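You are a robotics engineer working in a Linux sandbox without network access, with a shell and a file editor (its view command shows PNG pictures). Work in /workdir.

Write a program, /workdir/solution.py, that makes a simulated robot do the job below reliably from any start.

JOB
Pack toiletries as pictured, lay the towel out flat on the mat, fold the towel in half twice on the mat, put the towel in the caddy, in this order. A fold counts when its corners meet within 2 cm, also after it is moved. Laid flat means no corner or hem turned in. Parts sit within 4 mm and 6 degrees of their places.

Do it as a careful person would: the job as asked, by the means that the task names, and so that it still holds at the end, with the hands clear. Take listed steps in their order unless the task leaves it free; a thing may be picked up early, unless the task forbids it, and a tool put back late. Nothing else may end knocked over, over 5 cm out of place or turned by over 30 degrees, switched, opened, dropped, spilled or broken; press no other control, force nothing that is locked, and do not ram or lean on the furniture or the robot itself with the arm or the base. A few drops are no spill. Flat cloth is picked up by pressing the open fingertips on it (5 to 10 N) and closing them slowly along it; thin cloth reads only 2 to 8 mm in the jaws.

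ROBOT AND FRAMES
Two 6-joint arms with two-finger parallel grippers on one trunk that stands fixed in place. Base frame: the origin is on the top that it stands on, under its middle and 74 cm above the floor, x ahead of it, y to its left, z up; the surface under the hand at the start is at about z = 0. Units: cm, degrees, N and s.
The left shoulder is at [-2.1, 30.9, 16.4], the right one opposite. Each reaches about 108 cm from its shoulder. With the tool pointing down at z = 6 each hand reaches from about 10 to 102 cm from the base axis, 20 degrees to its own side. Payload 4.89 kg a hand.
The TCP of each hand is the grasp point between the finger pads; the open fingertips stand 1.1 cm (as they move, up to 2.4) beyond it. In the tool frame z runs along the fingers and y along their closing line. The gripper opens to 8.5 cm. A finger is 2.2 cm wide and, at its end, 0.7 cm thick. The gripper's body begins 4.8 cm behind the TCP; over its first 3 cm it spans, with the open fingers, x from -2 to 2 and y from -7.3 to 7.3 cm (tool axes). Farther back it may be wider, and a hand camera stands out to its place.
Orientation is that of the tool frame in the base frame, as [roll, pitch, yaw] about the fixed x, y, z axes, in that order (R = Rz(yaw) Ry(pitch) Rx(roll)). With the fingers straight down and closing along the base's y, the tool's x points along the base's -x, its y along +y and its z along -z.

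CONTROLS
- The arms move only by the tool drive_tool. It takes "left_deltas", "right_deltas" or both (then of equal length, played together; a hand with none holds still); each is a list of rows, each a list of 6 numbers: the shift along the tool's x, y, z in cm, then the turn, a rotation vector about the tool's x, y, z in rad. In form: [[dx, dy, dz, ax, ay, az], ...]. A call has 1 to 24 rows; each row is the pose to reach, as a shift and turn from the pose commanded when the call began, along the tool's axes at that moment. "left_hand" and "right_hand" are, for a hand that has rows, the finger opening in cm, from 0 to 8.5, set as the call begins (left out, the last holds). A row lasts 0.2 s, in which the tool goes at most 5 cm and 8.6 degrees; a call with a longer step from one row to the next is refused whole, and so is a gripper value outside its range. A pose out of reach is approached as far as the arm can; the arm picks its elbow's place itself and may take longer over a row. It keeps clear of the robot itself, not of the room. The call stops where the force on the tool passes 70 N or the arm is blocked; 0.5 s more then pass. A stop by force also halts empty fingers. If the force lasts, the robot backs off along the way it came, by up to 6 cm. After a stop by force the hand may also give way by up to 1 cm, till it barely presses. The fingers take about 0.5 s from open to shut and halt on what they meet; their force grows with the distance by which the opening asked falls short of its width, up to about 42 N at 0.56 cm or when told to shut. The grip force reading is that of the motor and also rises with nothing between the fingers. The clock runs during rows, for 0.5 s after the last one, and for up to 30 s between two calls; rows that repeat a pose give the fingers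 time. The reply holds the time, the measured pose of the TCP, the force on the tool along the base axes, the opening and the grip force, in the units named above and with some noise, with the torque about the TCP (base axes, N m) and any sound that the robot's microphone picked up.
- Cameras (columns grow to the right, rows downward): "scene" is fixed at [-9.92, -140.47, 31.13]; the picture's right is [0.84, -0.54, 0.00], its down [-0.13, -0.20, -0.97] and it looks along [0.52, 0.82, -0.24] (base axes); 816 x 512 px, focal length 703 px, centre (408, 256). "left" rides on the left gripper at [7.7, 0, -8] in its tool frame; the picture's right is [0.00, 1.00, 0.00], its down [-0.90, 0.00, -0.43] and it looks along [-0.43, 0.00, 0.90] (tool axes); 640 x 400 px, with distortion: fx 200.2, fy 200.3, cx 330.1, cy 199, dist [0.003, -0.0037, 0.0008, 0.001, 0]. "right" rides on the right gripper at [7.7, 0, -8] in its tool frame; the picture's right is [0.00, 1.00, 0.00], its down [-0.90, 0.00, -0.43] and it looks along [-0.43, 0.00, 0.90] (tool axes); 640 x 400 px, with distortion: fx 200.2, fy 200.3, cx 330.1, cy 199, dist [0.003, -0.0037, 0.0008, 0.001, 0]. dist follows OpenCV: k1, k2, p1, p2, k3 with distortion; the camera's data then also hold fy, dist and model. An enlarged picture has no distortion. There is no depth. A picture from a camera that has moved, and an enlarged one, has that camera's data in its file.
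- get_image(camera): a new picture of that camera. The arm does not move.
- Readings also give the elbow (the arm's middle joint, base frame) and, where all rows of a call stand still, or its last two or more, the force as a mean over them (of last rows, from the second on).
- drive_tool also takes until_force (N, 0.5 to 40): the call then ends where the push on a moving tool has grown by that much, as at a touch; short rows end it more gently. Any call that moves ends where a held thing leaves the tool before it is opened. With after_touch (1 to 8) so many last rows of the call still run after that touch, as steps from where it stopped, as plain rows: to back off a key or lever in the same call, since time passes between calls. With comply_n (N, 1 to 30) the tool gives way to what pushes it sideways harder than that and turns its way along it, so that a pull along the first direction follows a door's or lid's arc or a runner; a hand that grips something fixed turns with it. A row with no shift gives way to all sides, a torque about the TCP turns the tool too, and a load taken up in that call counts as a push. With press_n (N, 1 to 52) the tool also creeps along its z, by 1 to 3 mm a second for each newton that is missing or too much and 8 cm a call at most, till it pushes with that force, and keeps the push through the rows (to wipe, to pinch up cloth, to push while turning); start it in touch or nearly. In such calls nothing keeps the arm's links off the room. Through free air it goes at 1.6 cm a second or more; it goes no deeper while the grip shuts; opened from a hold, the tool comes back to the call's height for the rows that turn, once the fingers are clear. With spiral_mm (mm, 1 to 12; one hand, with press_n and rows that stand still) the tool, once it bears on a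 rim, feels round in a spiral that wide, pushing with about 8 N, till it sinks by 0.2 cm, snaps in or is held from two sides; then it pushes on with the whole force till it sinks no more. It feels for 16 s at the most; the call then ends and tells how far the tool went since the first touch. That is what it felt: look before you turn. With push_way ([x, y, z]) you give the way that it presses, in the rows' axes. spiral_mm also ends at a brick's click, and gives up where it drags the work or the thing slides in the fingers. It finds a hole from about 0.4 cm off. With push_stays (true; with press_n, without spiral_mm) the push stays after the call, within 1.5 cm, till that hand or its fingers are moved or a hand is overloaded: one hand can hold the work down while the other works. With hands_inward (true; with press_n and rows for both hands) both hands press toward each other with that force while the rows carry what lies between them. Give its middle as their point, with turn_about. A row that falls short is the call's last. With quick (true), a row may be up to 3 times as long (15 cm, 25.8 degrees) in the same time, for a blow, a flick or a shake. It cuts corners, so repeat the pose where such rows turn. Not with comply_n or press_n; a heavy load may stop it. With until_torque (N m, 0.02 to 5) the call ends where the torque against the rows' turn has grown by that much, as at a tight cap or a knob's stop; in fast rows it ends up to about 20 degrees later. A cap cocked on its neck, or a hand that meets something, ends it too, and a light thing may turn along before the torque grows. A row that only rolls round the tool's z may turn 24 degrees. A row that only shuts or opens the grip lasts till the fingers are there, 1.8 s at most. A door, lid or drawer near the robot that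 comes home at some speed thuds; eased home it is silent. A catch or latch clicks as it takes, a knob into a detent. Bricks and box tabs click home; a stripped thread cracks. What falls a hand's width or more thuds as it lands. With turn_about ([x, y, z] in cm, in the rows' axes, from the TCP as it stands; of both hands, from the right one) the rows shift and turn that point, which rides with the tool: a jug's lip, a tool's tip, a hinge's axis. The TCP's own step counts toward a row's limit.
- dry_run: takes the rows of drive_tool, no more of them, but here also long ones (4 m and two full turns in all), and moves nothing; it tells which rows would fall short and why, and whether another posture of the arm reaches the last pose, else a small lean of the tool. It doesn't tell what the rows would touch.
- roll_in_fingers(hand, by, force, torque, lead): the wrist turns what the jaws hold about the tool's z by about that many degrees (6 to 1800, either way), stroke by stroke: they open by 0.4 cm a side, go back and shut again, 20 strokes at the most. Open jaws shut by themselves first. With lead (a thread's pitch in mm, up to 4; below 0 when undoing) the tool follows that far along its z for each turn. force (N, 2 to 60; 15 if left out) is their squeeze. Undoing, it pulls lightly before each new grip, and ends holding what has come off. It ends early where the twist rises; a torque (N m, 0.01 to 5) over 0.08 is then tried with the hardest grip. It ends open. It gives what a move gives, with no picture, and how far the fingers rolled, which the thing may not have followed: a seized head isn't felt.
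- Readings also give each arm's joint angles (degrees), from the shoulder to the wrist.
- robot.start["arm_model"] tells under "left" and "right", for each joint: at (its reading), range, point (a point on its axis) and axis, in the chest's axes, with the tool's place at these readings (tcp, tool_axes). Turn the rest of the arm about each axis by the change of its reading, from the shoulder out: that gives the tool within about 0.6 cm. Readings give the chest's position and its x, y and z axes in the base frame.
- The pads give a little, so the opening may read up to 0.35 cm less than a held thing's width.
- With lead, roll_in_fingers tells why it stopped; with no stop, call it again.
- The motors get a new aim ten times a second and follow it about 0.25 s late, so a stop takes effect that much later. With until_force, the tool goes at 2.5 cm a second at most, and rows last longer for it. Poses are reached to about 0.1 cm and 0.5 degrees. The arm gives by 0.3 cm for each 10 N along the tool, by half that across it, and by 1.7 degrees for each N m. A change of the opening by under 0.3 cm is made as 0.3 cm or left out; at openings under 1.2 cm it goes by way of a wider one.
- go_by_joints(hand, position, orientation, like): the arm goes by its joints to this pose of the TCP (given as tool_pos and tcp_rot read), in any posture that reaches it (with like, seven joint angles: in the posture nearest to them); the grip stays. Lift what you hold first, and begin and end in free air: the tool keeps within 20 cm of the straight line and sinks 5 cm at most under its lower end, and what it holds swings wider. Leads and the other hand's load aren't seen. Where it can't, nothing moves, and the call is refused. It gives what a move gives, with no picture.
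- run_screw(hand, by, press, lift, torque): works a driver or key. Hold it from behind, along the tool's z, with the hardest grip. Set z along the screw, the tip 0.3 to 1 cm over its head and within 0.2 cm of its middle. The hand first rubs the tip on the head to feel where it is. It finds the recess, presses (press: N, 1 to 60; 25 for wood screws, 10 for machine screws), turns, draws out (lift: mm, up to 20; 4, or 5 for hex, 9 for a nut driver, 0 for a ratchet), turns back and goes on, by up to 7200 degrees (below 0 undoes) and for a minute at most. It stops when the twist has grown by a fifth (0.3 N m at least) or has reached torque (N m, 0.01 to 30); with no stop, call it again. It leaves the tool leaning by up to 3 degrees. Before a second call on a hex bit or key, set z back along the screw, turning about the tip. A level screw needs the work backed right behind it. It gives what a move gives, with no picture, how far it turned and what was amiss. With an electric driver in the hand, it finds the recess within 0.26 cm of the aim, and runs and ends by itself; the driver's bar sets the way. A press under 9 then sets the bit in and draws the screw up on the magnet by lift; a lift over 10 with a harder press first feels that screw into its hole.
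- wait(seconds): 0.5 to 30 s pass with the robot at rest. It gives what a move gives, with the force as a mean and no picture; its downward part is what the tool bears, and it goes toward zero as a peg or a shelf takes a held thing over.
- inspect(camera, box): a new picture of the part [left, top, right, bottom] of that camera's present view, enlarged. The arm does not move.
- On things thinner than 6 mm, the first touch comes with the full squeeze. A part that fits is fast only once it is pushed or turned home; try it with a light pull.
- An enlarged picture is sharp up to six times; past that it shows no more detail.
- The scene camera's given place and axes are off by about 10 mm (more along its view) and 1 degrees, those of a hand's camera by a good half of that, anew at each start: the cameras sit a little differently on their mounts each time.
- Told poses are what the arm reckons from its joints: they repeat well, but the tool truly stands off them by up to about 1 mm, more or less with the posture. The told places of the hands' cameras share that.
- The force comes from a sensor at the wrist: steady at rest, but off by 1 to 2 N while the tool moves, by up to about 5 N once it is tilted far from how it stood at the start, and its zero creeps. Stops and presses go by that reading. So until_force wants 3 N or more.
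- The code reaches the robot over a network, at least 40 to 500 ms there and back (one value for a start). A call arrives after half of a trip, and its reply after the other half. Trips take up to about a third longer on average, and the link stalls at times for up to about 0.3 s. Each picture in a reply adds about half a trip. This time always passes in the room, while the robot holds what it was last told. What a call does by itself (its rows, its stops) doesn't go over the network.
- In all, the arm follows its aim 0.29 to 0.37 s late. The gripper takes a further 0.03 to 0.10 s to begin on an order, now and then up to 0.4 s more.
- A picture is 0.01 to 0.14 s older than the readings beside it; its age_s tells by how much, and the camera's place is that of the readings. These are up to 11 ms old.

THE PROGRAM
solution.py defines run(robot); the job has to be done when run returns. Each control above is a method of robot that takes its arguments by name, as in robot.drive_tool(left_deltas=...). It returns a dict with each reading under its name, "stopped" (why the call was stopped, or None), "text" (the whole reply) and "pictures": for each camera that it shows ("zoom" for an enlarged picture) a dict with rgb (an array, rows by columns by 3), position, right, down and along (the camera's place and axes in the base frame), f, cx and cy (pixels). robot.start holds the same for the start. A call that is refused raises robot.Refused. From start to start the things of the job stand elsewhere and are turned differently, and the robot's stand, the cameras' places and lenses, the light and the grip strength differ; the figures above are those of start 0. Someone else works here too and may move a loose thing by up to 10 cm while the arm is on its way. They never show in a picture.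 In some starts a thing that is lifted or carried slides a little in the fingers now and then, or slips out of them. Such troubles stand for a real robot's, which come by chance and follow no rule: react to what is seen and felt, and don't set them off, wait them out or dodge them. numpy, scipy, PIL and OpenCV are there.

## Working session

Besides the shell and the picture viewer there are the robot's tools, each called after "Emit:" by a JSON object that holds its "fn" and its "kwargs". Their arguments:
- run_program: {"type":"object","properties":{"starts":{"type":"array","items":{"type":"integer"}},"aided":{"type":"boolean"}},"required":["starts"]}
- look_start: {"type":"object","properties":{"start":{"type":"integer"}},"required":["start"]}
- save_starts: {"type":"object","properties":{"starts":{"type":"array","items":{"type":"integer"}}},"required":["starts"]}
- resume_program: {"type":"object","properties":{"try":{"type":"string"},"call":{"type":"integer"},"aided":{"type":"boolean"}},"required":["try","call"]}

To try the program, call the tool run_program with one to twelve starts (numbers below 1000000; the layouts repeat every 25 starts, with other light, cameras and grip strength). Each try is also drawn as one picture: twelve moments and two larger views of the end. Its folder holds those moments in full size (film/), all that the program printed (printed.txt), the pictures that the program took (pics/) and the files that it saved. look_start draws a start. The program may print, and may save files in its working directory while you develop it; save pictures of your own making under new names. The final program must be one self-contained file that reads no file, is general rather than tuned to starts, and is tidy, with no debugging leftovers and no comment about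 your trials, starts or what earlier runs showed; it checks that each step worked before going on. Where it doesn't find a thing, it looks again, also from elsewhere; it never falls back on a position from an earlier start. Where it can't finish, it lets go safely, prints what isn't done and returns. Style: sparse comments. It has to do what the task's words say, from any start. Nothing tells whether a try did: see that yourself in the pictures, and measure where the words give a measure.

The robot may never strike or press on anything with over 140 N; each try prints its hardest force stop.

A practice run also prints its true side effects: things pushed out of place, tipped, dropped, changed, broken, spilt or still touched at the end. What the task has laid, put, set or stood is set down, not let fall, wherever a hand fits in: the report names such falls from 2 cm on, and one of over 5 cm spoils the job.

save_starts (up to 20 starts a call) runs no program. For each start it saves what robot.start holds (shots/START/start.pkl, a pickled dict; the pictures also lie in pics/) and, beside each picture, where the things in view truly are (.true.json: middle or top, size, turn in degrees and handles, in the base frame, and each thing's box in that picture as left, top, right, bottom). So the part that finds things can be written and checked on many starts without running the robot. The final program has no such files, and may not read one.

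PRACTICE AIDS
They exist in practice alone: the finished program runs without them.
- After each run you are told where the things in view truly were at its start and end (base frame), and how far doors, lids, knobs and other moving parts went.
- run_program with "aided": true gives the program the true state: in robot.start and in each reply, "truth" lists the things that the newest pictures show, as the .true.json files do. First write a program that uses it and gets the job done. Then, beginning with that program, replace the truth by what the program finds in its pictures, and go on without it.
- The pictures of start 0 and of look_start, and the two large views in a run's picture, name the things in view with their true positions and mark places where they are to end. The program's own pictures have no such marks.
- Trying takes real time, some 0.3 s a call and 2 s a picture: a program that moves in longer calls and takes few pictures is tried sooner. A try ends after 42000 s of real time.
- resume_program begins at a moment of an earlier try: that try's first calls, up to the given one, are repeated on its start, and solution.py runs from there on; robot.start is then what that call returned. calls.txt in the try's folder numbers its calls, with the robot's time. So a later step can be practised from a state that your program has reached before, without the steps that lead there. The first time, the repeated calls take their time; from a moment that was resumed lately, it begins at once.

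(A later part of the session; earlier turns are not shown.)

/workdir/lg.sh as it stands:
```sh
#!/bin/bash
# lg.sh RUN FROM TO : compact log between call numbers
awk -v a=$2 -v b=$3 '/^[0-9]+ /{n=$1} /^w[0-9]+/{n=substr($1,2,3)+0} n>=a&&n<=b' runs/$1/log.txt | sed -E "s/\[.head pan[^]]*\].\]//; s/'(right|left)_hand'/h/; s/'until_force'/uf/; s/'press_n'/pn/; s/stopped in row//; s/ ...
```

Emit:
{"fn": "run_program", "kwargs": {"starts": [30,33,41,44,54,59,64,67], "aided": true}}

```text
start 30: the program ran to its end; ended at 268 s after 149 calls; force stops 0; side effects: none; picture: runs/103_start30/film.png
truly, at the start (base frame, cm): caddy middle [36.5, -41.8, 1.6], turned -90.0 degrees; soap dish middle [31.5, -18.5, 1.3], turned -90.0 degrees; pink soap middle [40.0, -18.5, 1.6], turned -85.0 degrees; travel shampoo middle [46.0, -26.6, 5.1], turned 0.0 degrees; soap dish lid middle [48.3, -18.5, 1.5], turned -90.0 degrees; shampoo cap middle [35.0, -26.6, 1.3], turned 90.0 degrees; towel middle [32.9, 29.8, 0.4], its own corners [[20.6, 53.6, 0.5], [17.4, 9.7, 0.5], [44.8, 6.7, 0.4], [47.3, 49.8, 0.4]], 100% lying open; mat top [38.5, 17.0, 0.2], turned -90.0 degrees; caddy leaflet middle [64.7, -31.9, 13.3], turned -90.0 degrees; mosquito trap middle [47.0, 54.5, 6.8], turned -90.0 degrees; white toiletry tray middle [40.0, -21.0, 0.6], turned -90.0 degrees
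truly, at the end (base frame, cm): caddy middle [36.8, -41.9, 1.6], turned -90.0 degrees; soap dish middle [49.6, -38.1, 1.3], turned -90.0 degrees; travel shampoo middle [49.5, -47.6, 5.1], turned -90.0 degrees; soap dish lid middle [49.6, -38.1, 2.6], turned -90.0 degrees; shampoo cap middle [49.2, -47.9, 10.2], turned 86.0 degrees; towel middle [32.9, 29.8, 0.4], its own corners [[20.6, 53.6, 0.5], [17.4, 9.7, 0.5], [44.8, 6.7, 0.4], [47.3, 49.8, 0.4]], 100% lying open; mat top [38.5, 17.0, 0.2], turned -90.0 degrees; caddy top [32.1, -41.9, 0.4], turned -90.0 degrees; mosquito trap middle [47.0, 54.5, 6.8], turned -90.0 degrees; caddy leaflet middle [64.7, -31.9, 13.3], turned -90.0 degrees; emergency lantern middle [47.3, 66.4, 7.5], turned -90.0 degrees; green lead middle [32.0, 63.8, 0.2]; yellow lead middle [22.5, 60.3, 0.2]
Not done: packing the toiletries; laying out, folding and stowing the towel (the shampoo cap was not found).

start 33: the program ran to its end; ended at 586 s after 314 calls; force stops 0; side effects: none; picture: runs/103_start33/film.png
truly, at the start (base frame, cm): caddy middle [31.1, -61.9, 1.6], turned -94.0 degrees; soap dish middle [31.5, -38.5, 1.3], turned -90.0 degrees; pink soap middle [40.0, -38.5, 1.6], turned -85.0 degrees; travel shampoo middle [46.0, -46.6, 5.1], turned 0.0 degrees; soap dish lid middle [48.3, -38.5, 1.5], turned -90.0 degrees; shampoo cap middle [35.0, -46.6, 1.3], turned 90.0 degrees; towel middle [37.8, 10.8, 0.5], its own corners [[23.0, 33.2, 1.0], [25.0, -10.7, 0.4], [52.3, -10.6, 0.4], [48.9, 29.9, 1.5]], 99% lying open; mat top [38.5, -3.0, 0.2], turned -90.0 degrees; caddy top [26.4, -61.5, 0.4], turned -94.0 degrees; white toiletry tray middle [40.0, -41.0, 0.6], turned -90.0 degrees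; caddy leaflet middle [64.6, -52.0, 13.3], turned -90.0 degrees
truly, at the end (base frame, cm): caddy middle [31.0, -62.0, 1.6], turned -94.0 degrees; soap dish middle [44.0, -59.1, 1.3], turned -94.0 degrees; pink soap middle [43.9, -59.2, 2.0], turned -94.0 degrees; travel shampoo middle [43.2, -68.7, 5.1], turned -94.0 degrees; soap dish lid middle [44.0, -59.1, 2.6], turned -94.0 degrees; shampoo cap middle [43.2, -68.7, 9.5], turned 82.0 degrees; towel middle [35.9, -10.3, 1.4], its own corners [[29.6, -20.6, 2.6], [30.1, -20.8, 0.4], [29.9, -21.1, 1.2], [30.3, -21.5, 1.8]], 27% lying open; mat top [38.5, -3.0, 0.2], turned -90.0 degrees; caddy top [26.3, -61.7, 0.4], turned -94.0 degrees; emergency lantern middle [47.3, 46.4, 7.5], turned -90.0 degrees; wifi router middle [48.1, 57.8, 7.3], turned -90.0 degrees; mosquito trap middle [47.0, 34.5, 6.8], turned -90.0 degrees; green lead middle [32.0, 43.8, 0.2]; green small plug middle [34.2, 58.5, 0.5], turned 0.0 degrees; green wide plug middle [29.8, 58.7, 0.5], turned 0.0 degrees; yellow lead middle [22.5, 40.3, 0.2]

start 41: the program ran to its end; ended at 434 s after 211 calls; force stops 0; side effects: none; picture: runs/103_start41/film.png
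truly, at the start (base frame, cm): caddy middle [36.0, -41.6, 1.6], turned -90.0 degrees; soap dish middle [31.5, -18.5, 1.3], turned -90.0 degrees; pink soap middle [40.0, -18.5, 1.6], turned -85.0 degrees; travel shampoo middle [46.0, -26.6, 5.1], turned 0.0 degrees; soap dish lid middle [48.3, -18.5, 1.5], turned -90.0 degrees; shampoo cap middle [35.0, -26.6, 1.3], turned 90.0 degrees; towel middle [38.4, 29.2, 0.4], its own corners [[26.7, 53.2, 0.3], [22.6, 9.3, 0.4], [50.0, 5.8, 0.4], [53.2, 49.7, 0.9]], 100% lying open; mat top [38.5, 17.0, 0.2], turned -90.0 degrees; caddy top [31.3, -41.6, 0.4], turned -90.0 degrees; caddy leaflet middle [64.6, -32.0, 13.3], turned -90.0 degrees; white toiletry tray middle [40.0, -21.0, 0.6], turned -90.0 degrees
truly, at the end (base frame, cm): caddy middle [36.3, -41.6, 1.6], turned -90.0 degrees; soap dish middle [48.9, -37.7, 1.3], turned -90.0 degrees; pink soap middle [49.0, -37.8, 2.0], turned -90.0 degrees; travel shampoo middle [49.0, -47.4, 5.1], turned -90.0 degrees; soap dish lid middle [48.9, -37.7, 2.6], turned -90.0 degrees; shampoo cap middle [49.0, -47.4, 9.5], turned 81.0 degrees; towel middle [35.6, 9.3, 1.3], its own corners [[29.5, -0.4, 2.3], [29.4, -0.8, 0.4], [29.5, -1.6, 1.0], [30.0, -2.0, 1.5]], 27% lying open; mat top [38.5, 17.0, 0.2], turned -90.0 degrees; caddy top [31.6, -41.6, 0.4], turned -90.0 degrees; caddy leaflet middle [64.6, -32.0, 13.3], turned -90.0 degrees; white toiletry tray middle [40.0, -21.0, 0.6], turned -90.0 degrees; mosquito trap middle [47.0, 54.5, 6.8], turned -90.0 degrees

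start 44: the program ran to its end; ended at 609 s after 307 calls; force stops 0; side effects: none; picture: runs/103_start44/film.png
truly, at the start (base frame, cm): caddy middle [36.5, -37.1, 1.6], turned -92.0 degrees; soap dish middle [22.2, -14.2, 1.3], turned -87.0 degrees; pink soap middle [30.7, -13.8, 1.6], turned -82.0 degrees; travel shampoo middle [37.1, -21.6, 5.1], turned 3.0 degrees; soap dish lid middle [39.0, -13.4, 1.5], turned -87.0 degrees; shampoo cap middle [26.1, -22.1, 1.3], turned 93.0 degrees; towel middle [37.0, 34.7, 0.5], its own corners [[17.9, 53.5, 0.3], [27.9, 11.3, 0.4], [54.9, 16.2, 0.4], [44.6, 54.8, 2.0]], 100% lying open; mat top [38.5, 22.0, 0.2], turned -90.0 degrees; caddy top [31.8, -36.9, 0.4], turned -92.0 degrees; caddy leaflet middle [64.6, -27.0, 13.3], turned -90.0 degrees; white toiletry tray middle [30.8, -16.3, 0.6], turned -87.0 degrees
truly, at the end (base frame, cm): caddy middle [36.8, -37.0, 1.6], turned -92.0 degrees; soap dish middle [49.6, -33.6, 1.3], turned -92.0 degrees; pink soap middle [49.7, -33.8, 2.0], turned 87.0 degrees; travel shampoo middle [49.3, -43.3, 5.1], turned -92.0 degrees; soap dish lid middle [49.6, -33.6, 2.6], turned -92.0 degrees; shampoo cap middle [49.3, -43.3, 9.5], turned 85.0 degrees; towel middle [35.6, 14.6, 1.4], its own corners [[30.1, 3.9, 2.2], [30.3, 3.8, 0.4], [29.9, 3.4, 1.2], [30.8, 3.2, 1.7]], 27% lying open; mat top [38.5, 22.0, 0.2], turned -90.0 degrees; caddy top [32.1, -36.8, 0.4], turned -92.0 degrees; caddy leaflet middle [64.6, -27.0, 13.3], turned -90.0 degrees; mosquito trap middle [47.0, 59.5, 6.8], turned -90.0 degrees; white toiletry tray middle [30.8, -16.3, 0.6], turned -87.0 degrees

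start 54: the program ran to its end; ended at 479 s after 246 calls; force stops 0; side effects: none; picture: runs/103_start54/film.png
truly, at the start (base frame, cm): caddy middle [35.3, -51.2, 1.6], turned -92.0 degrees; soap dish middle [31.5, -28.5, 1.3], turned -90.0 degrees; pink soap middle [40.0, -28.5, 1.6], turned -85.0 degrees; travel shampoo middle [46.0, -36.6, 5.1], turned 0.0 degrees; soap dish lid middle [48.3, -28.5, 1.5], turned -90.0 degrees; shampoo cap middle [35.0, -36.6, 1.3], turned 90.0 degrees; towel middle [33.2, 20.2, 0.4], its own corners [[20.4, 43.8, 0.5], [18.2, -0.3, 0.4], [45.7, -2.5, 0.4], [47.0, 40.6, 0.1]], 100% lying open; mat top [38.5, 7.0, 0.2], turned -90.0 degrees; caddy top [30.6, -51.0, 0.4], turned -92.0 degrees; caddy leaflet middle [64.6, -42.0, 13.3], turned -90.0 degrees; white toiletry tray middle [40.0, -31.0, 0.6], turned -90.0 degrees
truly, at the end (base frame, cm): caddy middle [35.4, -51.3, 1.6], turned -92.0 degrees; soap dish middle [48.2, -48.0, 1.3], turned -92.0 degrees; pink soap middle [48.2, -48.0, 2.0], turned -91.0 degrees; travel shampoo middle [47.9, -57.5, 5.1], turned -92.0 degrees; soap dish lid middle [48.2, -48.0, 2.6], turned -92.0 degrees; shampoo cap middle [47.9, -57.5, 9.5], turned 88.0 degrees; towel middle [35.6, -1.1, 1.4], its own corners [[29.6, -11.2, 2.1], [29.6, -11.1, 0.4], [29.8, -12.3, 0.9], [29.4, -12.2, 1.4]], 28% lying open; mat top [38.5, 7.0, 0.2], turned -90.0 degrees; caddy top [30.7, -51.1, 0.4], turned -92.0 degrees; caddy leaflet middle [64.6, -42.0, 13.3], turned -90.0 degrees; white toiletry tray middle [40.0, -31.0, 0.6], turned -90.0 degrees; mosquito trap middle [46.8, 44.5, 6.8], turned -91.0 degrees

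start 59: the program ran to its end; ended at 455 s after 206 calls; force stops 0; side effects: none; picture: runs/103_start59/film.png
truly, at the start (base frame, cm): caddy middle [33.4, -92.8, 1.6], turned -93.0 degrees; soap dish middle [28.5, -68.5, 1.3], turned -91.0 degrees; pink soap middle [37.0, -68.7, 1.6], turned -86.0 degrees; travel shampoo middle [42.8, -76.9, 5.1], turned -1.0 degrees; soap dish lid middle [45.3, -68.9, 1.5], turned -91.0 degrees; shampoo cap middle [31.8, -76.7, 1.3], turned 89.0 degrees; towel middle [42.1, -21.4, 0.4], its own corners [[27.9, 1.2, 0.3], [28.6, -43.0, 0.4], [56.2, -43.2, 0.4], [54.9, 0.8, 0.8]], 100% lying open; mat top [38.5, -33.0, 0.2], turned -90.0 degrees; caddy top [28.7, -92.5, 0.4], turned -93.0 degrees; mosquito trap middle [46.7, 4.7, 6.8], turned -93.0 degrees; emergency lantern middle [47.3, 16.4, 7.5], turned -90.0 degrees; green lead middle [32.0, 13.8, 0.2]; wifi router middle [48.1, 27.8, 7.3], turned -90.0 degrees; white toiletry tray middle [37.0, -71.2, 0.6], turned -91.0 degrees; yellow lead middle [22.5, 10.3, 0.2]; green small plug middle [34.2, 28.5, 0.5], turned 0.0 degrees
truly, at the end (base frame, cm): caddy middle [33.6, -92.8, 1.6], turned -93.0 degrees; soap dish middle [46.4, -89.7, 1.3], turned -93.0 degrees; travel shampoo middle [45.9, -99.3, 5.1], turned -93.0 degrees; soap dish lid middle [46.4, -89.7, 2.6], turned -93.0 degrees; shampoo cap middle [45.9, -99.3, 9.5], turned 86.0 degrees; towel middle [35.9, -41.2, 1.4], its own corners [[29.6, -51.2, 2.3], [30.2, -51.7, 0.4], [30.1, -52.1, 1.3], [30.5, -52.5, 1.7]], 27% lying open; mat top [38.5, -33.0, 0.2], turned -90.0 degrees; caddy top [28.9, -92.5, 0.4], turned -93.0 degrees; charging chart middle [63.9, 39.0, 18.7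], turned -90.0 degrees; battery pack middle [47.1, 61.2, 6.9], turned -90.0 degrees; wifi router middle [48.1, 27.8, 7.3], turned -90.0 degrees; green small plug middle [34.2, 28.5, 0.5], turned 0.0 degrees; green wide plug middle [29.8, 28.7, 0.5], turned 0.0 degrees; yellow small plug middle [24.7, 24.2, 0.6], turned 0.0 degrees; emergency lantern middle [47.3, 16.4, 7.5], turned -90.0 degrees; mosquito trap middle [46.7, 4.7, 6.8], turned -93.0 degrees

start 64: the program ran to its end; ended at 403 s after 196 calls; force stops 0; side effects: none; picture: runs/103_start64/film.png
truly, at the start (base frame, cm): caddy middle [33.2, -91.1, 1.6], turned -89.0 degrees; soap dish middle [31.5, -68.5, 1.3], turned -90.0 degrees; pink soap middle [40.0, -68.5, 1.6], turned -85.0 degrees; travel shampoo middle [46.0, -76.6, 5.1], turned 0.0 degrees; soap dish lid middle [48.3, -68.5, 1.5], turned -90.0 degrees; shampoo cap middle [35.0, -76.6, 1.3], turned 90.0 degrees; towel middle [33.8, -19.8, 0.4], its own corners [[23.7, 5.0, 0.8], [16.6, -38.5, 0.3], [43.6, -44.0, 0.4], [50.4, -0.5, 0.3]], 100% lying open; mat top [38.5, -33.0, 0.2], turned -90.0 degrees; caddy top [28.5, -91.2, 0.4], turned -89.0 degrees; mosquito trap middle [47.0, 4.5, 6.8], turned -90.0 degrees; emergency lantern middle [47.3, 16.4, 7.5], turned -90.0 degrees; green lead middle [32.0, 13.8, 0.2]; wifi router middle [48.1, 27.8, 7.3], turned -90.0 degrees; yellow lead middle [22.5, 10.3, 0.2]; white toiletry tray middle [40.0, -71.0, 0.6], turned -90.0 degrees; green small plug middle [34.2, 28.5, 0.5], turned 0.0 degrees
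truly, at the end (base frame, cm): caddy middle [33.2, -91.1, 1.6], turned -89.0 degrees; travel shampoo middle [46.1, -96.4, 5.1], turned -88.0 degrees; soap dish lid middle [45.8, -86.9, 2.6], turned -89.0 degrees; shampoo cap middle [46.1, -96.4, 9.5], turned 91.0 degrees; towel middle [35.3, -40.3, 1.4], its own corners [[28.8, -50.2, 2.2], [29.1, -50.6, 0.4], [28.7, -50.8, 1.0], [29.3, -51.2, 1.6]], 27% lying open; mat top [38.5, -33.0, 0.2], turned -90.0 degrees; caddy top [28.5, -91.2, 0.4], turned -89.0 degrees; charging chart middle [63.9, 39.0, 18.7], turned -90.0 degrees; battery pack middle [47.1, 61.2, 6.9], turned -90.0 degrees; wifi router middle [48.1, 27.8, 7.3], turned -90.0 degrees; green small plug middle [34.2, 28.5, 0.5], turned 0.0 degrees; green wide plug middle [29.8, 28.7, 0.5], turned 0.0 degrees; yellow small plug middle [24.7, 24.2, 0.6], turned 0.0 degrees; emergency lantern middle [47.3, 16.4, 7.5], turned -90.0 degrees; mosquito trap middle [47.0, 4.5, 6.8], turned -90.0 degrees; yellow wide plug middle [20.3, 24.2, 0.5], turned 0.0 degrees

start 67: the program ran to its end; ended at 388 s after 192 calls; force stops 0; side effects: none; picture: runs/103_start67/film.png
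truly, at the start (base frame, cm): caddy middle [34.6, -91.5, 1.6], turned -93.0 degrees; soap dish middle [31.5, -68.5, 1.3], turned -90.0 degrees; pink soap middle [40.0, -68.5, 1.6], turned -85.0 degrees; travel shampoo middle [46.0, -76.6, 5.1], turned 0.0 degrees; soap dish lid middle [48.3, -68.5, 1.5], turned -90.0 degrees; shampoo cap middle [35.0, -76.6, 1.3], turned 90.0 degrees; towel middle [33.9, -18.8, 0.4], its own corners [[19.5, 3.6, 0.7], [20.9, -40.5, 0.4], [48.5, -40.1, 0.4], [45.4, 1.9, 1.4]], 100% lying open; mat top [38.5, -33.0, 0.2], turned -90.0 degrees; caddy top [29.9, -91.3, 0.4], turned -93.0 degrees; mosquito trap middle [46.2, 6.6, 6.8], turned -98.0 degrees; emergency lantern middle [47.3, 16.4, 7.5], turned -90.0 degrees; green lead middle [32.0, 13.8, 0.2]; yellow lead middle [22.5, 10.3, 0.2]; white toiletry tray middle [40.0, -71.0, 0.6], turned -90.0 degrees; wifi router middle [48.1, 27.8, 7.3], turned -90.0 degrees; yellow small plug middle [24.7, 24.2, 0.6], turned 0.0 degrees
truly, at the end (base frame, cm): caddy middle [34.6, -91.5, 1.6], turned -93.0 degrees; soap dish middle [47.6, -88.4, 1.3], turned -93.0 degrees; pink soap middle [47.7, -88.5, 2.0], turned -94.0 degrees; travel shampoo middle [47.1, -98.0, 5.1], turned -93.0 degrees; soap dish lid middle [47.6, -88.4, 2.6], turned -93.0 degrees; shampoo cap middle [47.1, -98.0, 9.5], turned 86.0 degrees; towel middle [35.9, -40.5, 1.4], its own corners [[29.6, -50.7, 3.0], [30.2, -51.0, 0.4], [30.1, -51.3, 1.4], [30.4, -51.8, 2.1]], 27% lying open; mat top [38.5, -33.0, 0.2], turned -90.0 degrees; caddy top [29.9, -91.3, 0.4], turned -93.0 degrees; charging chart middle [63.9, 39.0, 18.7], turned -90.0 degrees; battery pack middle [47.1, 61.2, 6.9], turned -90.0 degrees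; wifi router middle [48.1, 27.8, 7.3], turned -90.0 degrees; green small plug middle [34.2, 28.5, 0.5], turned 0.0 degrees; green wide plug middle [29.8, 28.7, 0.5], turned 0.0 degrees; yellow small plug middle [24.7, 24.2, 0.6], turned 0.0 degrees; emergency lantern middle [47.3, 16.4, 7.5], turned -90.0 degrees
```

```bash
cd /workdir && python3 s2.py 103 | tee -a tmp/history.txt | sed 's/SB@//g' | cut -c1-700; ./lg.sh 103_start30 120 135 150 | grep -v "genexpr\|hollow\|^w" | tail -8; echo; ./lg.sh 103_start33 20 175 130 | grep -E "SETBACK|TAG|# (slide|seated|top|resettle)|= (soap dish lid|pink|soap dish)|^[0-9]+ slide.*pn" | cut -c1-110 | head -90
```

```text
30: [soap dish h3.7] 25:_drop [soap h2.6] 42:_drop 53:pack [dish lid h2.9] 71:_drop 82:pack [shampoo cap h1.3] 122:_drop # UNFINISHED the shampoo cap was not found
33: [soap dish h3.5] 25:_drop [soap h3.8] 42:_drop [dish lid h2.5] 60:_drop 71:pack 82:pack 101:pack 120:pack 139:pack 158:pack 177:pack 196:pack [shampoo cap h1.3] 237:_drop f f p0.45 p0.45 @292 once (0.0 -1.0)(-0.1 -0.4) p0.92 @311 twice (-0.5 0.2)(-0.2 -0.3)(0.2 -0.7) =1.1 t3.5
41: [soap dish h2.6] 25:_drop 36:pack [soap h2.8] 53:_drop [dish lid h2.8] 71:_drop 82:pack 93:pack [shampoo h2.7] 117:_drop [shampoo cap h1.3] 134:_drop f f p0.65 p0.65 @189 once (-0.4 -1.6)(0.2 -0.7) p1.1 @208 twice (0.1 0.4)(0.1 -0.8)(0.6 -1.2) =1.7 t3.3
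44: [soap dish h2.8] 26:_drop 37:pack [soap h3.3] 55:_drop 70:grip 85:grip 96:grip 111:pack 125:pack 142:grip [dish lid h2.4] 178:_drop 189:pack [shampoo cap h1.3] 230:_drop f f p0.44 p0.48 @287 once (0.0 -0.9)(-0.3 -0.4) p1.24 @304 twice (-0.2 0.1)(-0.4 -0.4)(0.5 -0.6) =1.0 t3.5
54: [soap dish h3.6] 25:_drop [soap h3.1] 42:_drop 53:pack 64:pack 75:pack 86:pack 97:pack [dish lid h2.8] 115:_drop 126:pack f f p0.61 p0.41 @224 once (-1.0 -2.1)(0.2 -1.2) p1.04 @243 twice (0.0 -0.1)(0.2 -1.2)(-0.2 -1.1) =1.2 t3.6
59: [soap dish h2.6] 25:_drop [soap h2.6] 42:_drop [dish lid h2.5] 60:_drop 71:pack [shampoo h2.2] 95:_drop f f f f p0.43 p0.43 @186 once (0.4 -1.0)(-0.2 -0.4) p1.09 @203 twice (-0.6 0.5)(-0.1 -0.4)(0.3 -0.8) =1.6 t3.8
64: [soap dish h3.9] 25:_drop 36:pack [soap h3.8] 53:_drop [dish lid h2.1] 71:_drop 82:pack [shampoo h2.4] 104:_drop [shampoo cap h1.3] 121:_drop f f p0.44 p0.44 @174 once (-0.3 -0.9)(-0.4 -0.1) p0.73 @193 twice (-0.3 0.4)(-0.4 -0.2)(0.2 -0.6) =1.1 t3.4
67: [soap dish h2.7] 25:_drop 36:pack [soap h3.4] 53:_drop [dish lid h2.9] 71:_drop [shampoo h2.8] 93:_drop f f p0.41 p0.41 @168 once (-0.1 -0.8)(-0.2 -0.2) p0.92 @189 twice (-0.6 0.3)(-0.1 -0.3)(0.2 -0.8) =1.4 t3.6
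121 _drop r t=220.9 p=[49.39,-47.75,12.81] r=[180.0,0.3,89.6] F=[-0.4,-1.0,-0.8] o=2.59 g=24.3 {uf: 5} 
 = shampoo cap [49.4,-47.7,11.0] 90.0 0
 # TAG [shampoo cap h1.3]
122 _drop r t=222.1 p=[49.38,-47.75,12.8] r=[179.5,0.3,89.6] F=[-0.3,-1.0,-0.6] o=3.4 g=0.1 {h: 3.4} 
 = shampoo cap [49.2,-47.9,10.2] 86.0 25
 # SETBACK _drop:raise Setback
123 rise r t=223.2 p=[49.35,-47.73,14.5] r=[179.4,0.3,89.6] F=[0.0,-0.4,-1.1] o=3.4 g=0.1 
 # seated shampoo cap [-0.43 -0.3 0. ] [ 0. 0. -1.94] 0.81 1.45 [ 36.83 -41.85 0. -0.44]

 = soap dish [31.5,-38.5,1.3] -90.0 1
 = soap dish [33.9,-60.0,5.4] -95.0 1
 = soap dish [44.0,-58.9,5.5] -95.0 1
 = soap dish [43.8,-59.4,4.8] -94.0 1
 # TAG [soap dish h3.5]
 = soap dish [44.0,-59.2,1.6] -94.0 5
 # SETBACK _drop:raise Setback
 # seated soap dish [-0.13 -0.35 0. ] [ 0. 0. -0.64] 0.97 0.90 [ 31.07 -61.81 0. -4.44]
 = pink soap [33.9,-60.0,5.3] -95.0 0
 = pink soap [44.1,-59.0,5.4] -95.0 1
 = pink soap [44.0,-58.8,5.3] -95.0 0
 # TAG [soap h3.8]
 = soap dish [44.1,-59.0,1.3] -94.0 0
 = pink soap [44.2,-59.2,2.0] -94.0 0
 # SETBACK _drop:raise Setback
 # seated soap [-0.02 -0.25 0. ] [ 0. 0. -1.28] 0.94 0.58 [ 31.08 -61.82 0. -4.42]
 = soap dish lid [48.2,-38.5,1.5] -90.0 0
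 = soap dish lid [34.1,-58.5,5.5] -94.0 0
 = soap dish lid [33.9,-60.1,5.6] -94.0 0
 = soap dish lid [44.0,-59.0,5.6] -95.0 0
 = soap dish lid [44.4,-59.3,5.1] -94.0 0
 # TAG [dish lid h2.5]
 = soap dish lid [44.7,-59.5,3.1] -94.0 11
 # SETBACK _drop:raise Setback
 # seated dish lid [ 0.62 -0.5 0. ] [0. 0. 0.24] 0.92 2.43 [ 31.09 -61.83 0. -4.41]
 # slide [ 44.27 -59.48 3.02 -94.33] 0.00 [ 44.07 -58.97 1.55 -94.41]
 = soap dish [44.1,-59.0,1.2] -94.0 0
 = soap dish lid [44.5,-59.4,3.1] -94.0 0
71 slide r t=123.9 p=[44.07,-59.04,6.4] r=[175.3] F=[1.1,-0.7,2.0] o=4.17 g=0.6 {pn: 3} 
 = soap dish [44.0,-58.8,1.2] -94.0 0
 = pink soap [44.1,-59.0,2.0] -94.0 0
 = soap dish lid [44.4,-59.0,3.1] -94.0 1
 # SETBACK pack:raise Setback
 = soap dish [44.0,-58.8,1.3] -94.0 0
 = soap dish lid [44.4,-58.9,2.8] -93.0 6
 # seated dish lid [0.39 0.17 0. ] [0. 0. 0.15] 0.96 1.33 [ 31.09 -61.82 0. -4.44]
 # slide [ 44.38 -58.84 2.72 -94.07] 0.00 [ 44.07 -58.97 1.55 -94.44]
 = soap dish [44.0,-58.8,1.2] -94.0 0
 = soap dish lid [44.4,-58.9,2.9] -94.0 4
82 slide r t=144.5 p=[44.22,-58.95,6.3] r=[175.9] F=[1.2,1.1,3.4] o=4.17 g=0.2 {pn: 3} 
 = soap dish [44.0,-58.9,1.2] -94.0 0
 = pink soap [43.9,-59.1,2.0] -93.0 0
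 = soap dish lid [44.4,-59.0,2.9] -93.0 4
 # SETBACK pack:raise Setback
 = soap dish [44.0,-58.9,1.3] -94.0 0
 = pink soap [43.8,-59.1,2.0] -94.0 0
 = soap dish lid [44.3,-59.0,3.0] -94.0 4
 # seated dish lid [0.3 0.07 0. ] [0. 0. 0.1] 0.96 1.44 [ 31.08 -61.8 0. -4.42]
 = soap dish [44.0,-58.9,1.2] -94.0 0
 = soap dish lid [44.4,-59.0,3.0] -94.0 4
 # top [0.04 0.01 0.52]
 = soap dish [44.0,-59.0,1.2] -94.0 0
 = pink soap [43.9,-59.1,2.0] -94.0 0
 = soap dish lid [44.4,-59.0,2.8] -94.0 6
 = pink soap [43.9,-59.2,2.0] -94.0 0
 = soap dish lid [44.4,-59.1,2.8] -94.0 6
 = pink soap [44.0,-59.2,2.0] -94.0 0
 = soap dish lid [44.5,-59.1,2.8] -94.0 6
 = soap dish [43.9,-59.0,1.3] -94.0 0
 = soap dish lid [44.4,-59.0,2.8] -94.0 6
 # slide [ 44.33 -59.03 2.73 -94.26] 0.00 [ 44.06 -58.94 1.55 -94.42]
 = soap dish [43.9,-59.0,1.2] -94.0 0
101 slide r t=179.3 p=[44.09,-58.91,6.3] r=[175.5] F=[0.2,0.7,3.4] o=4.12 g=0.7 {pn: 3} 
 = pink soap [43.8,-59.2,2.0] -94.0 0
 = soap dish lid [44.3,-59.0,2.9] -94.0 4
 # SETBACK pack:raise Setback
 = soap dish [43.9,-59.0,1.3] -94.0 0
 = soap dish lid [44.3,-59.0,3.0] -94.0 4
 # seated dish lid [0.3 0.01 0. ] [ 0. 0. -0.64] 0.96 1.43 [ 31.02 -61.83 0. -4.42]
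 = soap dish [43.9,-59.0,1.2] -94.0 0
 = pink soap [43.9,-59.2,2.0] -94.0 0
 = soap dish lid [44.3,-59.0,2.8] -94.0 6
 # top [0.05 0.02 0.49]
 = soap dish [44.0,-59.0,1.2] -94.0 0
 = soap dish lid [44.4,-59.1,2.8] -94.0 6
 = soap dish lid [44.5,-59.1,2.8] -94.0 6
 = pink soap [44.0,-59.2,2.0] -94.0 0
 = pink soap [44.1,-59.2,1.9] -94.0 0
 = soap dish lid [44.6,-59.1,2.7] -94.0 6
 = soap dish [43.9,-59.0,1.3] -94.0 0
 = pink soap [44.0,-59.2,2.0] -94.0 0
 = soap dish lid [44.4,-59.1,2.8] -94.0 6
 # slide [ 44.35 -59.04 2.77 -94.57] 0.00 [ 44. -58.97 1.55 -94.42]
 = soap dish [43.9,-59.0,1.2] -94.0 0
120 slide r t=213.5 p=[44.02,-59.05,6.29] r=[179.9,-0.2,175.6] F=[0.7,-1.3,5.0] o=4.12 g=0.1 {pn: 3} 
 = pink soap [43.9,-59.2,2.0] -94.0 0
 = soap dish lid [44.3,-59.1,2.9] -94.0 4
 # SETBACK pack:raise Setback
 = soap dish [43.9,-59.0,1.3] -94.0 0
 = soap dish lid [44.3,-59.1,3.0] -94.0 4
```

```bash
cd /workdir && ls && cat build.sh && wc -l src/*.py && cat src/a_core.py
```

```text
__pycache__
build.sh
crop.py
ed.py
ends.py
exp1.py
f1.py
f2.py
last.sh
lg.sh
lib0.py
mkstate.py
mont.py
pics
rl.sh
runs
s2.py
see.py
shots
sm.sh
solution.py
src
st.py
start0
sv.sh
tab.py
tab2.py
tmp
tr.py
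tv.py
two.sh
xb.sh
#!/bin/bash
# build.sh [extra.py]: dev build;  build.sh final: without notes and harness
cd /workdir
if [ "$1" = final ]; then cat src/[a-e]_*.py | grep -v '^ *note(' > solution.py; else cat src/[a-e]_*.py src/z_dev.py $1 > solution.py; fi
python3 -m py_compile solution.py; python3 -m pyflakes solution.py 2>/dev/null
  243 src/a_core.py
  237 src/b_vision.py
  372 src/c_pack.py
  460 src/d_towel.py
   27 src/e_run.py
   59 src/z_dev.py
 1398 total
"""Packs the toiletries, lays the towel on the mat, folds it twice and puts it in the caddy.

Lengths are in cm and angles in degrees. A pose is a 4 x 4 matrix in the base frame.
"""
from dataclasses import dataclass

import cv2
import numpy as np
from numpy.linalg import inv, norm
from scipy.ndimage import gaussian_filter1d, map_coordinates
from scipy.spatial import ConvexHull
from scipy.spatial.transform import Rotation


class Unfinished(Exception):
    """A step of the job can't be brought to its end."""


class Setback(Exception):
    """One attempt at a step went wrong; the step may be tried again."""


def expect(condition):
    if not condition:
        raise Setback


# ---------------------------------------------------------------- geometry

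DOWN = np.diag([-1.0, 1.0, -1.0, 1.0])
CAMERA_OFFSET = 7.7


def frame(x=0.0, y=0.0, z=0.0, yaw=0.0, pitch=0.0, roll=0.0):
    pose = np.eye(4)
    pose[:3, :3] = Rotation.from_euler("xyz", [roll, pitch, yaw], degrees=True).as_matrix()
    pose[:3, 3] = x, y, z
    return pose


def tool(x, y, z, yaw=0.0):
    """Fingers down; at yaw 0 they close along y and the camera is on the robot's side."""
    return frame(x, y, z, yaw) @ DOWN


def spot(pose):
    return pose[:3, 3].copy()


def bearing(vector):
    return np.degrees(np.arctan2(vector[1], vector[0]))


def heading(pose):
    return wrap(bearing(pose[:, 1]) - 90)


def wrap(angle, period=360):
    return (angle + period / 2) % period - period / 2


def unit(vector):
    return np.asarray(vector) / (norm(vector, axis=-1, keepdims=True) + 1e-12)


def shifted(pose, x=0.0, y=0.0, z=0.0):
    return frame(x, y, z) @ pose


def at_height(pose, z):
    return shifted(pose, z=z - pose[2, 3])


def turned(pose, turn):
    """The pose turned in its place by a rotation vector in base axes."""
    pose = pose.copy()
    pose[:3, :3] = Rotation.from_rotvec(turn, degrees=True).as_matrix() @ pose[:3, :3]
    return pose


def offset(values):
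    return turned(frame(*values[:3]), values[3:6])


def turn_between(a, b):
    return Rotation.from_matrix(b[:3, :3] @ a[:3, :3].T).as_rotvec(degrees=True)


def nearest_turn(pose, yaw):
    """Of a pose and its half turn, the one that heads nearer to this yaw."""
    return pose if abs(wrap(heading(pose) - yaw)) <= 90 else pose @ frame(yaw=180)


def tilt(pose):
    return np.degrees(np.arccos(np.clip(pose[2, 2], -1, 1)))


def apart(a, b):
    return norm(spot(a) - spot(b))


def apply(pose, points):
    return np.asarray(points) @ pose[:3, :3].T + pose[:3, 3]


def line(a, b, step=4.0):
    shift, turn = spot(b) - spot(a), turn_between(a, b)
    rows = int(max(norm(shift) / step, norm(turn) / 7.5)) + 1
    return [turned(shifted(a, *shift * k), turn * k) for k in np.arange(1, rows + 1) / rows]


def block(length, width, bottom, top, corner=0.0, edge=0.0):
    """Points that span a box with rounded upright corners and rounded level edges."""
    points = []
    for lean in np.radians([0, 30, 60, 90] if edge else [0]):
        radius, inset = corner - edge * (1 - np.cos(lean)), edge * (1 - np.sin(lean))
        for angle in np.radians(np.arange(0, 91, 15) if corner else [0]):
            x = length / 2 - corner + radius * np.cos(angle)
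            y = width / 2 - corner + radius * np.sin(angle)
            points += [(i * x, j * y, z) for i in (-1, 1) for j in (-1, 1)
                       for z in (bottom + inset, top - inset)]
    return np.array(points)


def tip_reach(opening):
    """How far the fingertips stand beyond the TCP."""
    return 2.4 - 0.018 * opening ** 2


def hand_shape(opening):
    """Convex pieces of the gripper in the tool frame."""
    tip, inner = tip_reach(opening), opening / 2
    pad = [(x, y, z) for x in (-1.1, 1.1)
           for y, z in ((inner, tip), (inner + 0.7, tip), (inner, tip - 3.8), (inner + 2, tip - 3.8))]
    link = [(x, y, z) for x in (-1.9, 1.9)
            for y, z in ((inner + 0.3, tip - 3.8), (inner + 3, tip - 4.5), (inner + 3, -7.5), (0, -7))]
    palm = block(7.5, 7.5, -15, -6.5, 3.7)
    return [np.array(piece) * (1, side, 1) for piece in (pad, link) for side in (-1, 1)] + [
        np.vstack([palm, block(4, 6, -5, -4.8)])]


# ---------------------------------------------------------------- motion

class Rig:
    """The robot, its two arms and their latest readings."""

    def __init__(self, robot):
        self.robot = robot
        self.readings = dict(robot.start)
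        self.left, self.right = Arm(self, "left", 1), Arm(self, "right", -1)
        self.clicks = 0

    def drive(self, paths, opening=None, **options):
        """Plays each arm's list of poses, all together; tells whether they ran to their end."""
        rows = max(map(len, paths.values()))
        paths = {arm: [arm.pose] + path + path[-1:] * (rows - len(path)) for arm, path in paths.items()}
        for first in range(0, rows, 24):
            call = dict(options)
            for arm, path in paths.items():
                steps = inv(path[first]) @ np.array(path[first + 1:first + 25])
                turns = Rotation.from_matrix(steps[:, :3, :3]).as_rotvec()
                call[f"{arm.name}_deltas"] = np.hstack([steps[:, :3, 3], turns]).round(5).tolist()
                if opening is not None and first == 0:
                    call[f"{arm.name}_hand"] = float(opening)
            self.readings = self.robot.drive_tool(**call)
            self.clicks += "snap" in str(self.readings.get("heard"))
            if self.readings["stopped"] or "out of reach" in self.readings["text"]:
                return False
        return True


class Arm:
    NEAREST = 26.0

    def __init__(self, rig, name, side):
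        self.rig, self.name, self.side = rig, name, side
        self.foot = np.array([6.0, 42.0 * side])
        self.mount, self.cast = np.eye(4), None

    def reading(self, key):
        return self.rig.readings[f"{self.name}_{key}"]

    @property
    def pose(self):
        return frame(*self.reading("tool_pos"), *self.reading("tcp_rot")[::-1])

    @property
    def opening(self):
        return self.reading("opening")

    def path(self, *poses, step=4.0):
        ends = [self.pose, *poses]
        return [pose for a, b in zip(ends, poses) for pose in line(a, b, step)]

    def move(self, *poses, step=4.0, **options):
        return self.rig.drive({self: self.path(*poses, poses[-1], step=step)}, **options)

    def stay(self, rows=1, **options):
        return self.rig.drive({self: [self.pose] * rows}, **options)

    def rise(self, by, **options):
        """Backs off upward. After a press the aim lies deeper than the hand, so this comes first."""
        return self.move(shifted(self.pose, z=by), **options)

    def route(self, goal, height):
        """A path up to a free height, around the arm's own foot and down to the goal."""
        start = self.pose
        ends = [at_height(pose, max(height, pose[2, 3])) for pose in (start, goal)]
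        keep = min(29, *(norm(pose[:2, 3] - self.foot) for pose in ends))
        middle = []
        for pose in line(*ends, 3.8):
            outward = pose[:2, 3] - self.foot
            middle.append(shifted(pose, *unit(outward) * max(0, keep - norm(outward))))
        return self.path(ends[0], *middle, goal, step=4.6) + [goal]

    def travel(self, goal, height=14.5, **options):
        if not any(self.rig.drive({self: self.route(goal, level)}, **options) for level in (height, height + 6)):
            raise Unfinished(f"the {self.name} arm was stopped on its way")

    def is_holding(self):
        return self.opening > 0.25 and self.reading("grip_force") > 8

    def put_down(self):
        self.move(at_height(self.pose, 0), step=0.4, until_force=4)
        self.stay(opening=min(8.5, self.opening + 1.6))

    def within_reach(self, pose):
        """Close to its own foot the arm gets down only with the wrist leaning outward."""
        outward = pose[:2, 3] - self.foot
        lean = np.clip(3 * (self.NEAREST - norm(outward)), 0, 30)
        return turned(pose, lean * unit([-outward[1], outward[0], 0]))

    def look(self, at=None):
        """A picture of the hand's camera: its whole view, or the part around a point."""
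        box = [0, 0, 640, 400]
        if at is not None:
            x, y, z = apply(inv(self.pose @ frame(CAMERA_OFFSET, 0, -8, pitch=-25.6)), at)
            left = int(np.clip(110 + 200 * y / z, 0, 200))
            top = int(np.clip(62 - 200 * x / z, 0, 125))
            box = [left, top, left + 440, top + 275]
        return View(self, self.rig.robot.inspect(camera=self.name, box=box)["pictures"]["zoom"])
```

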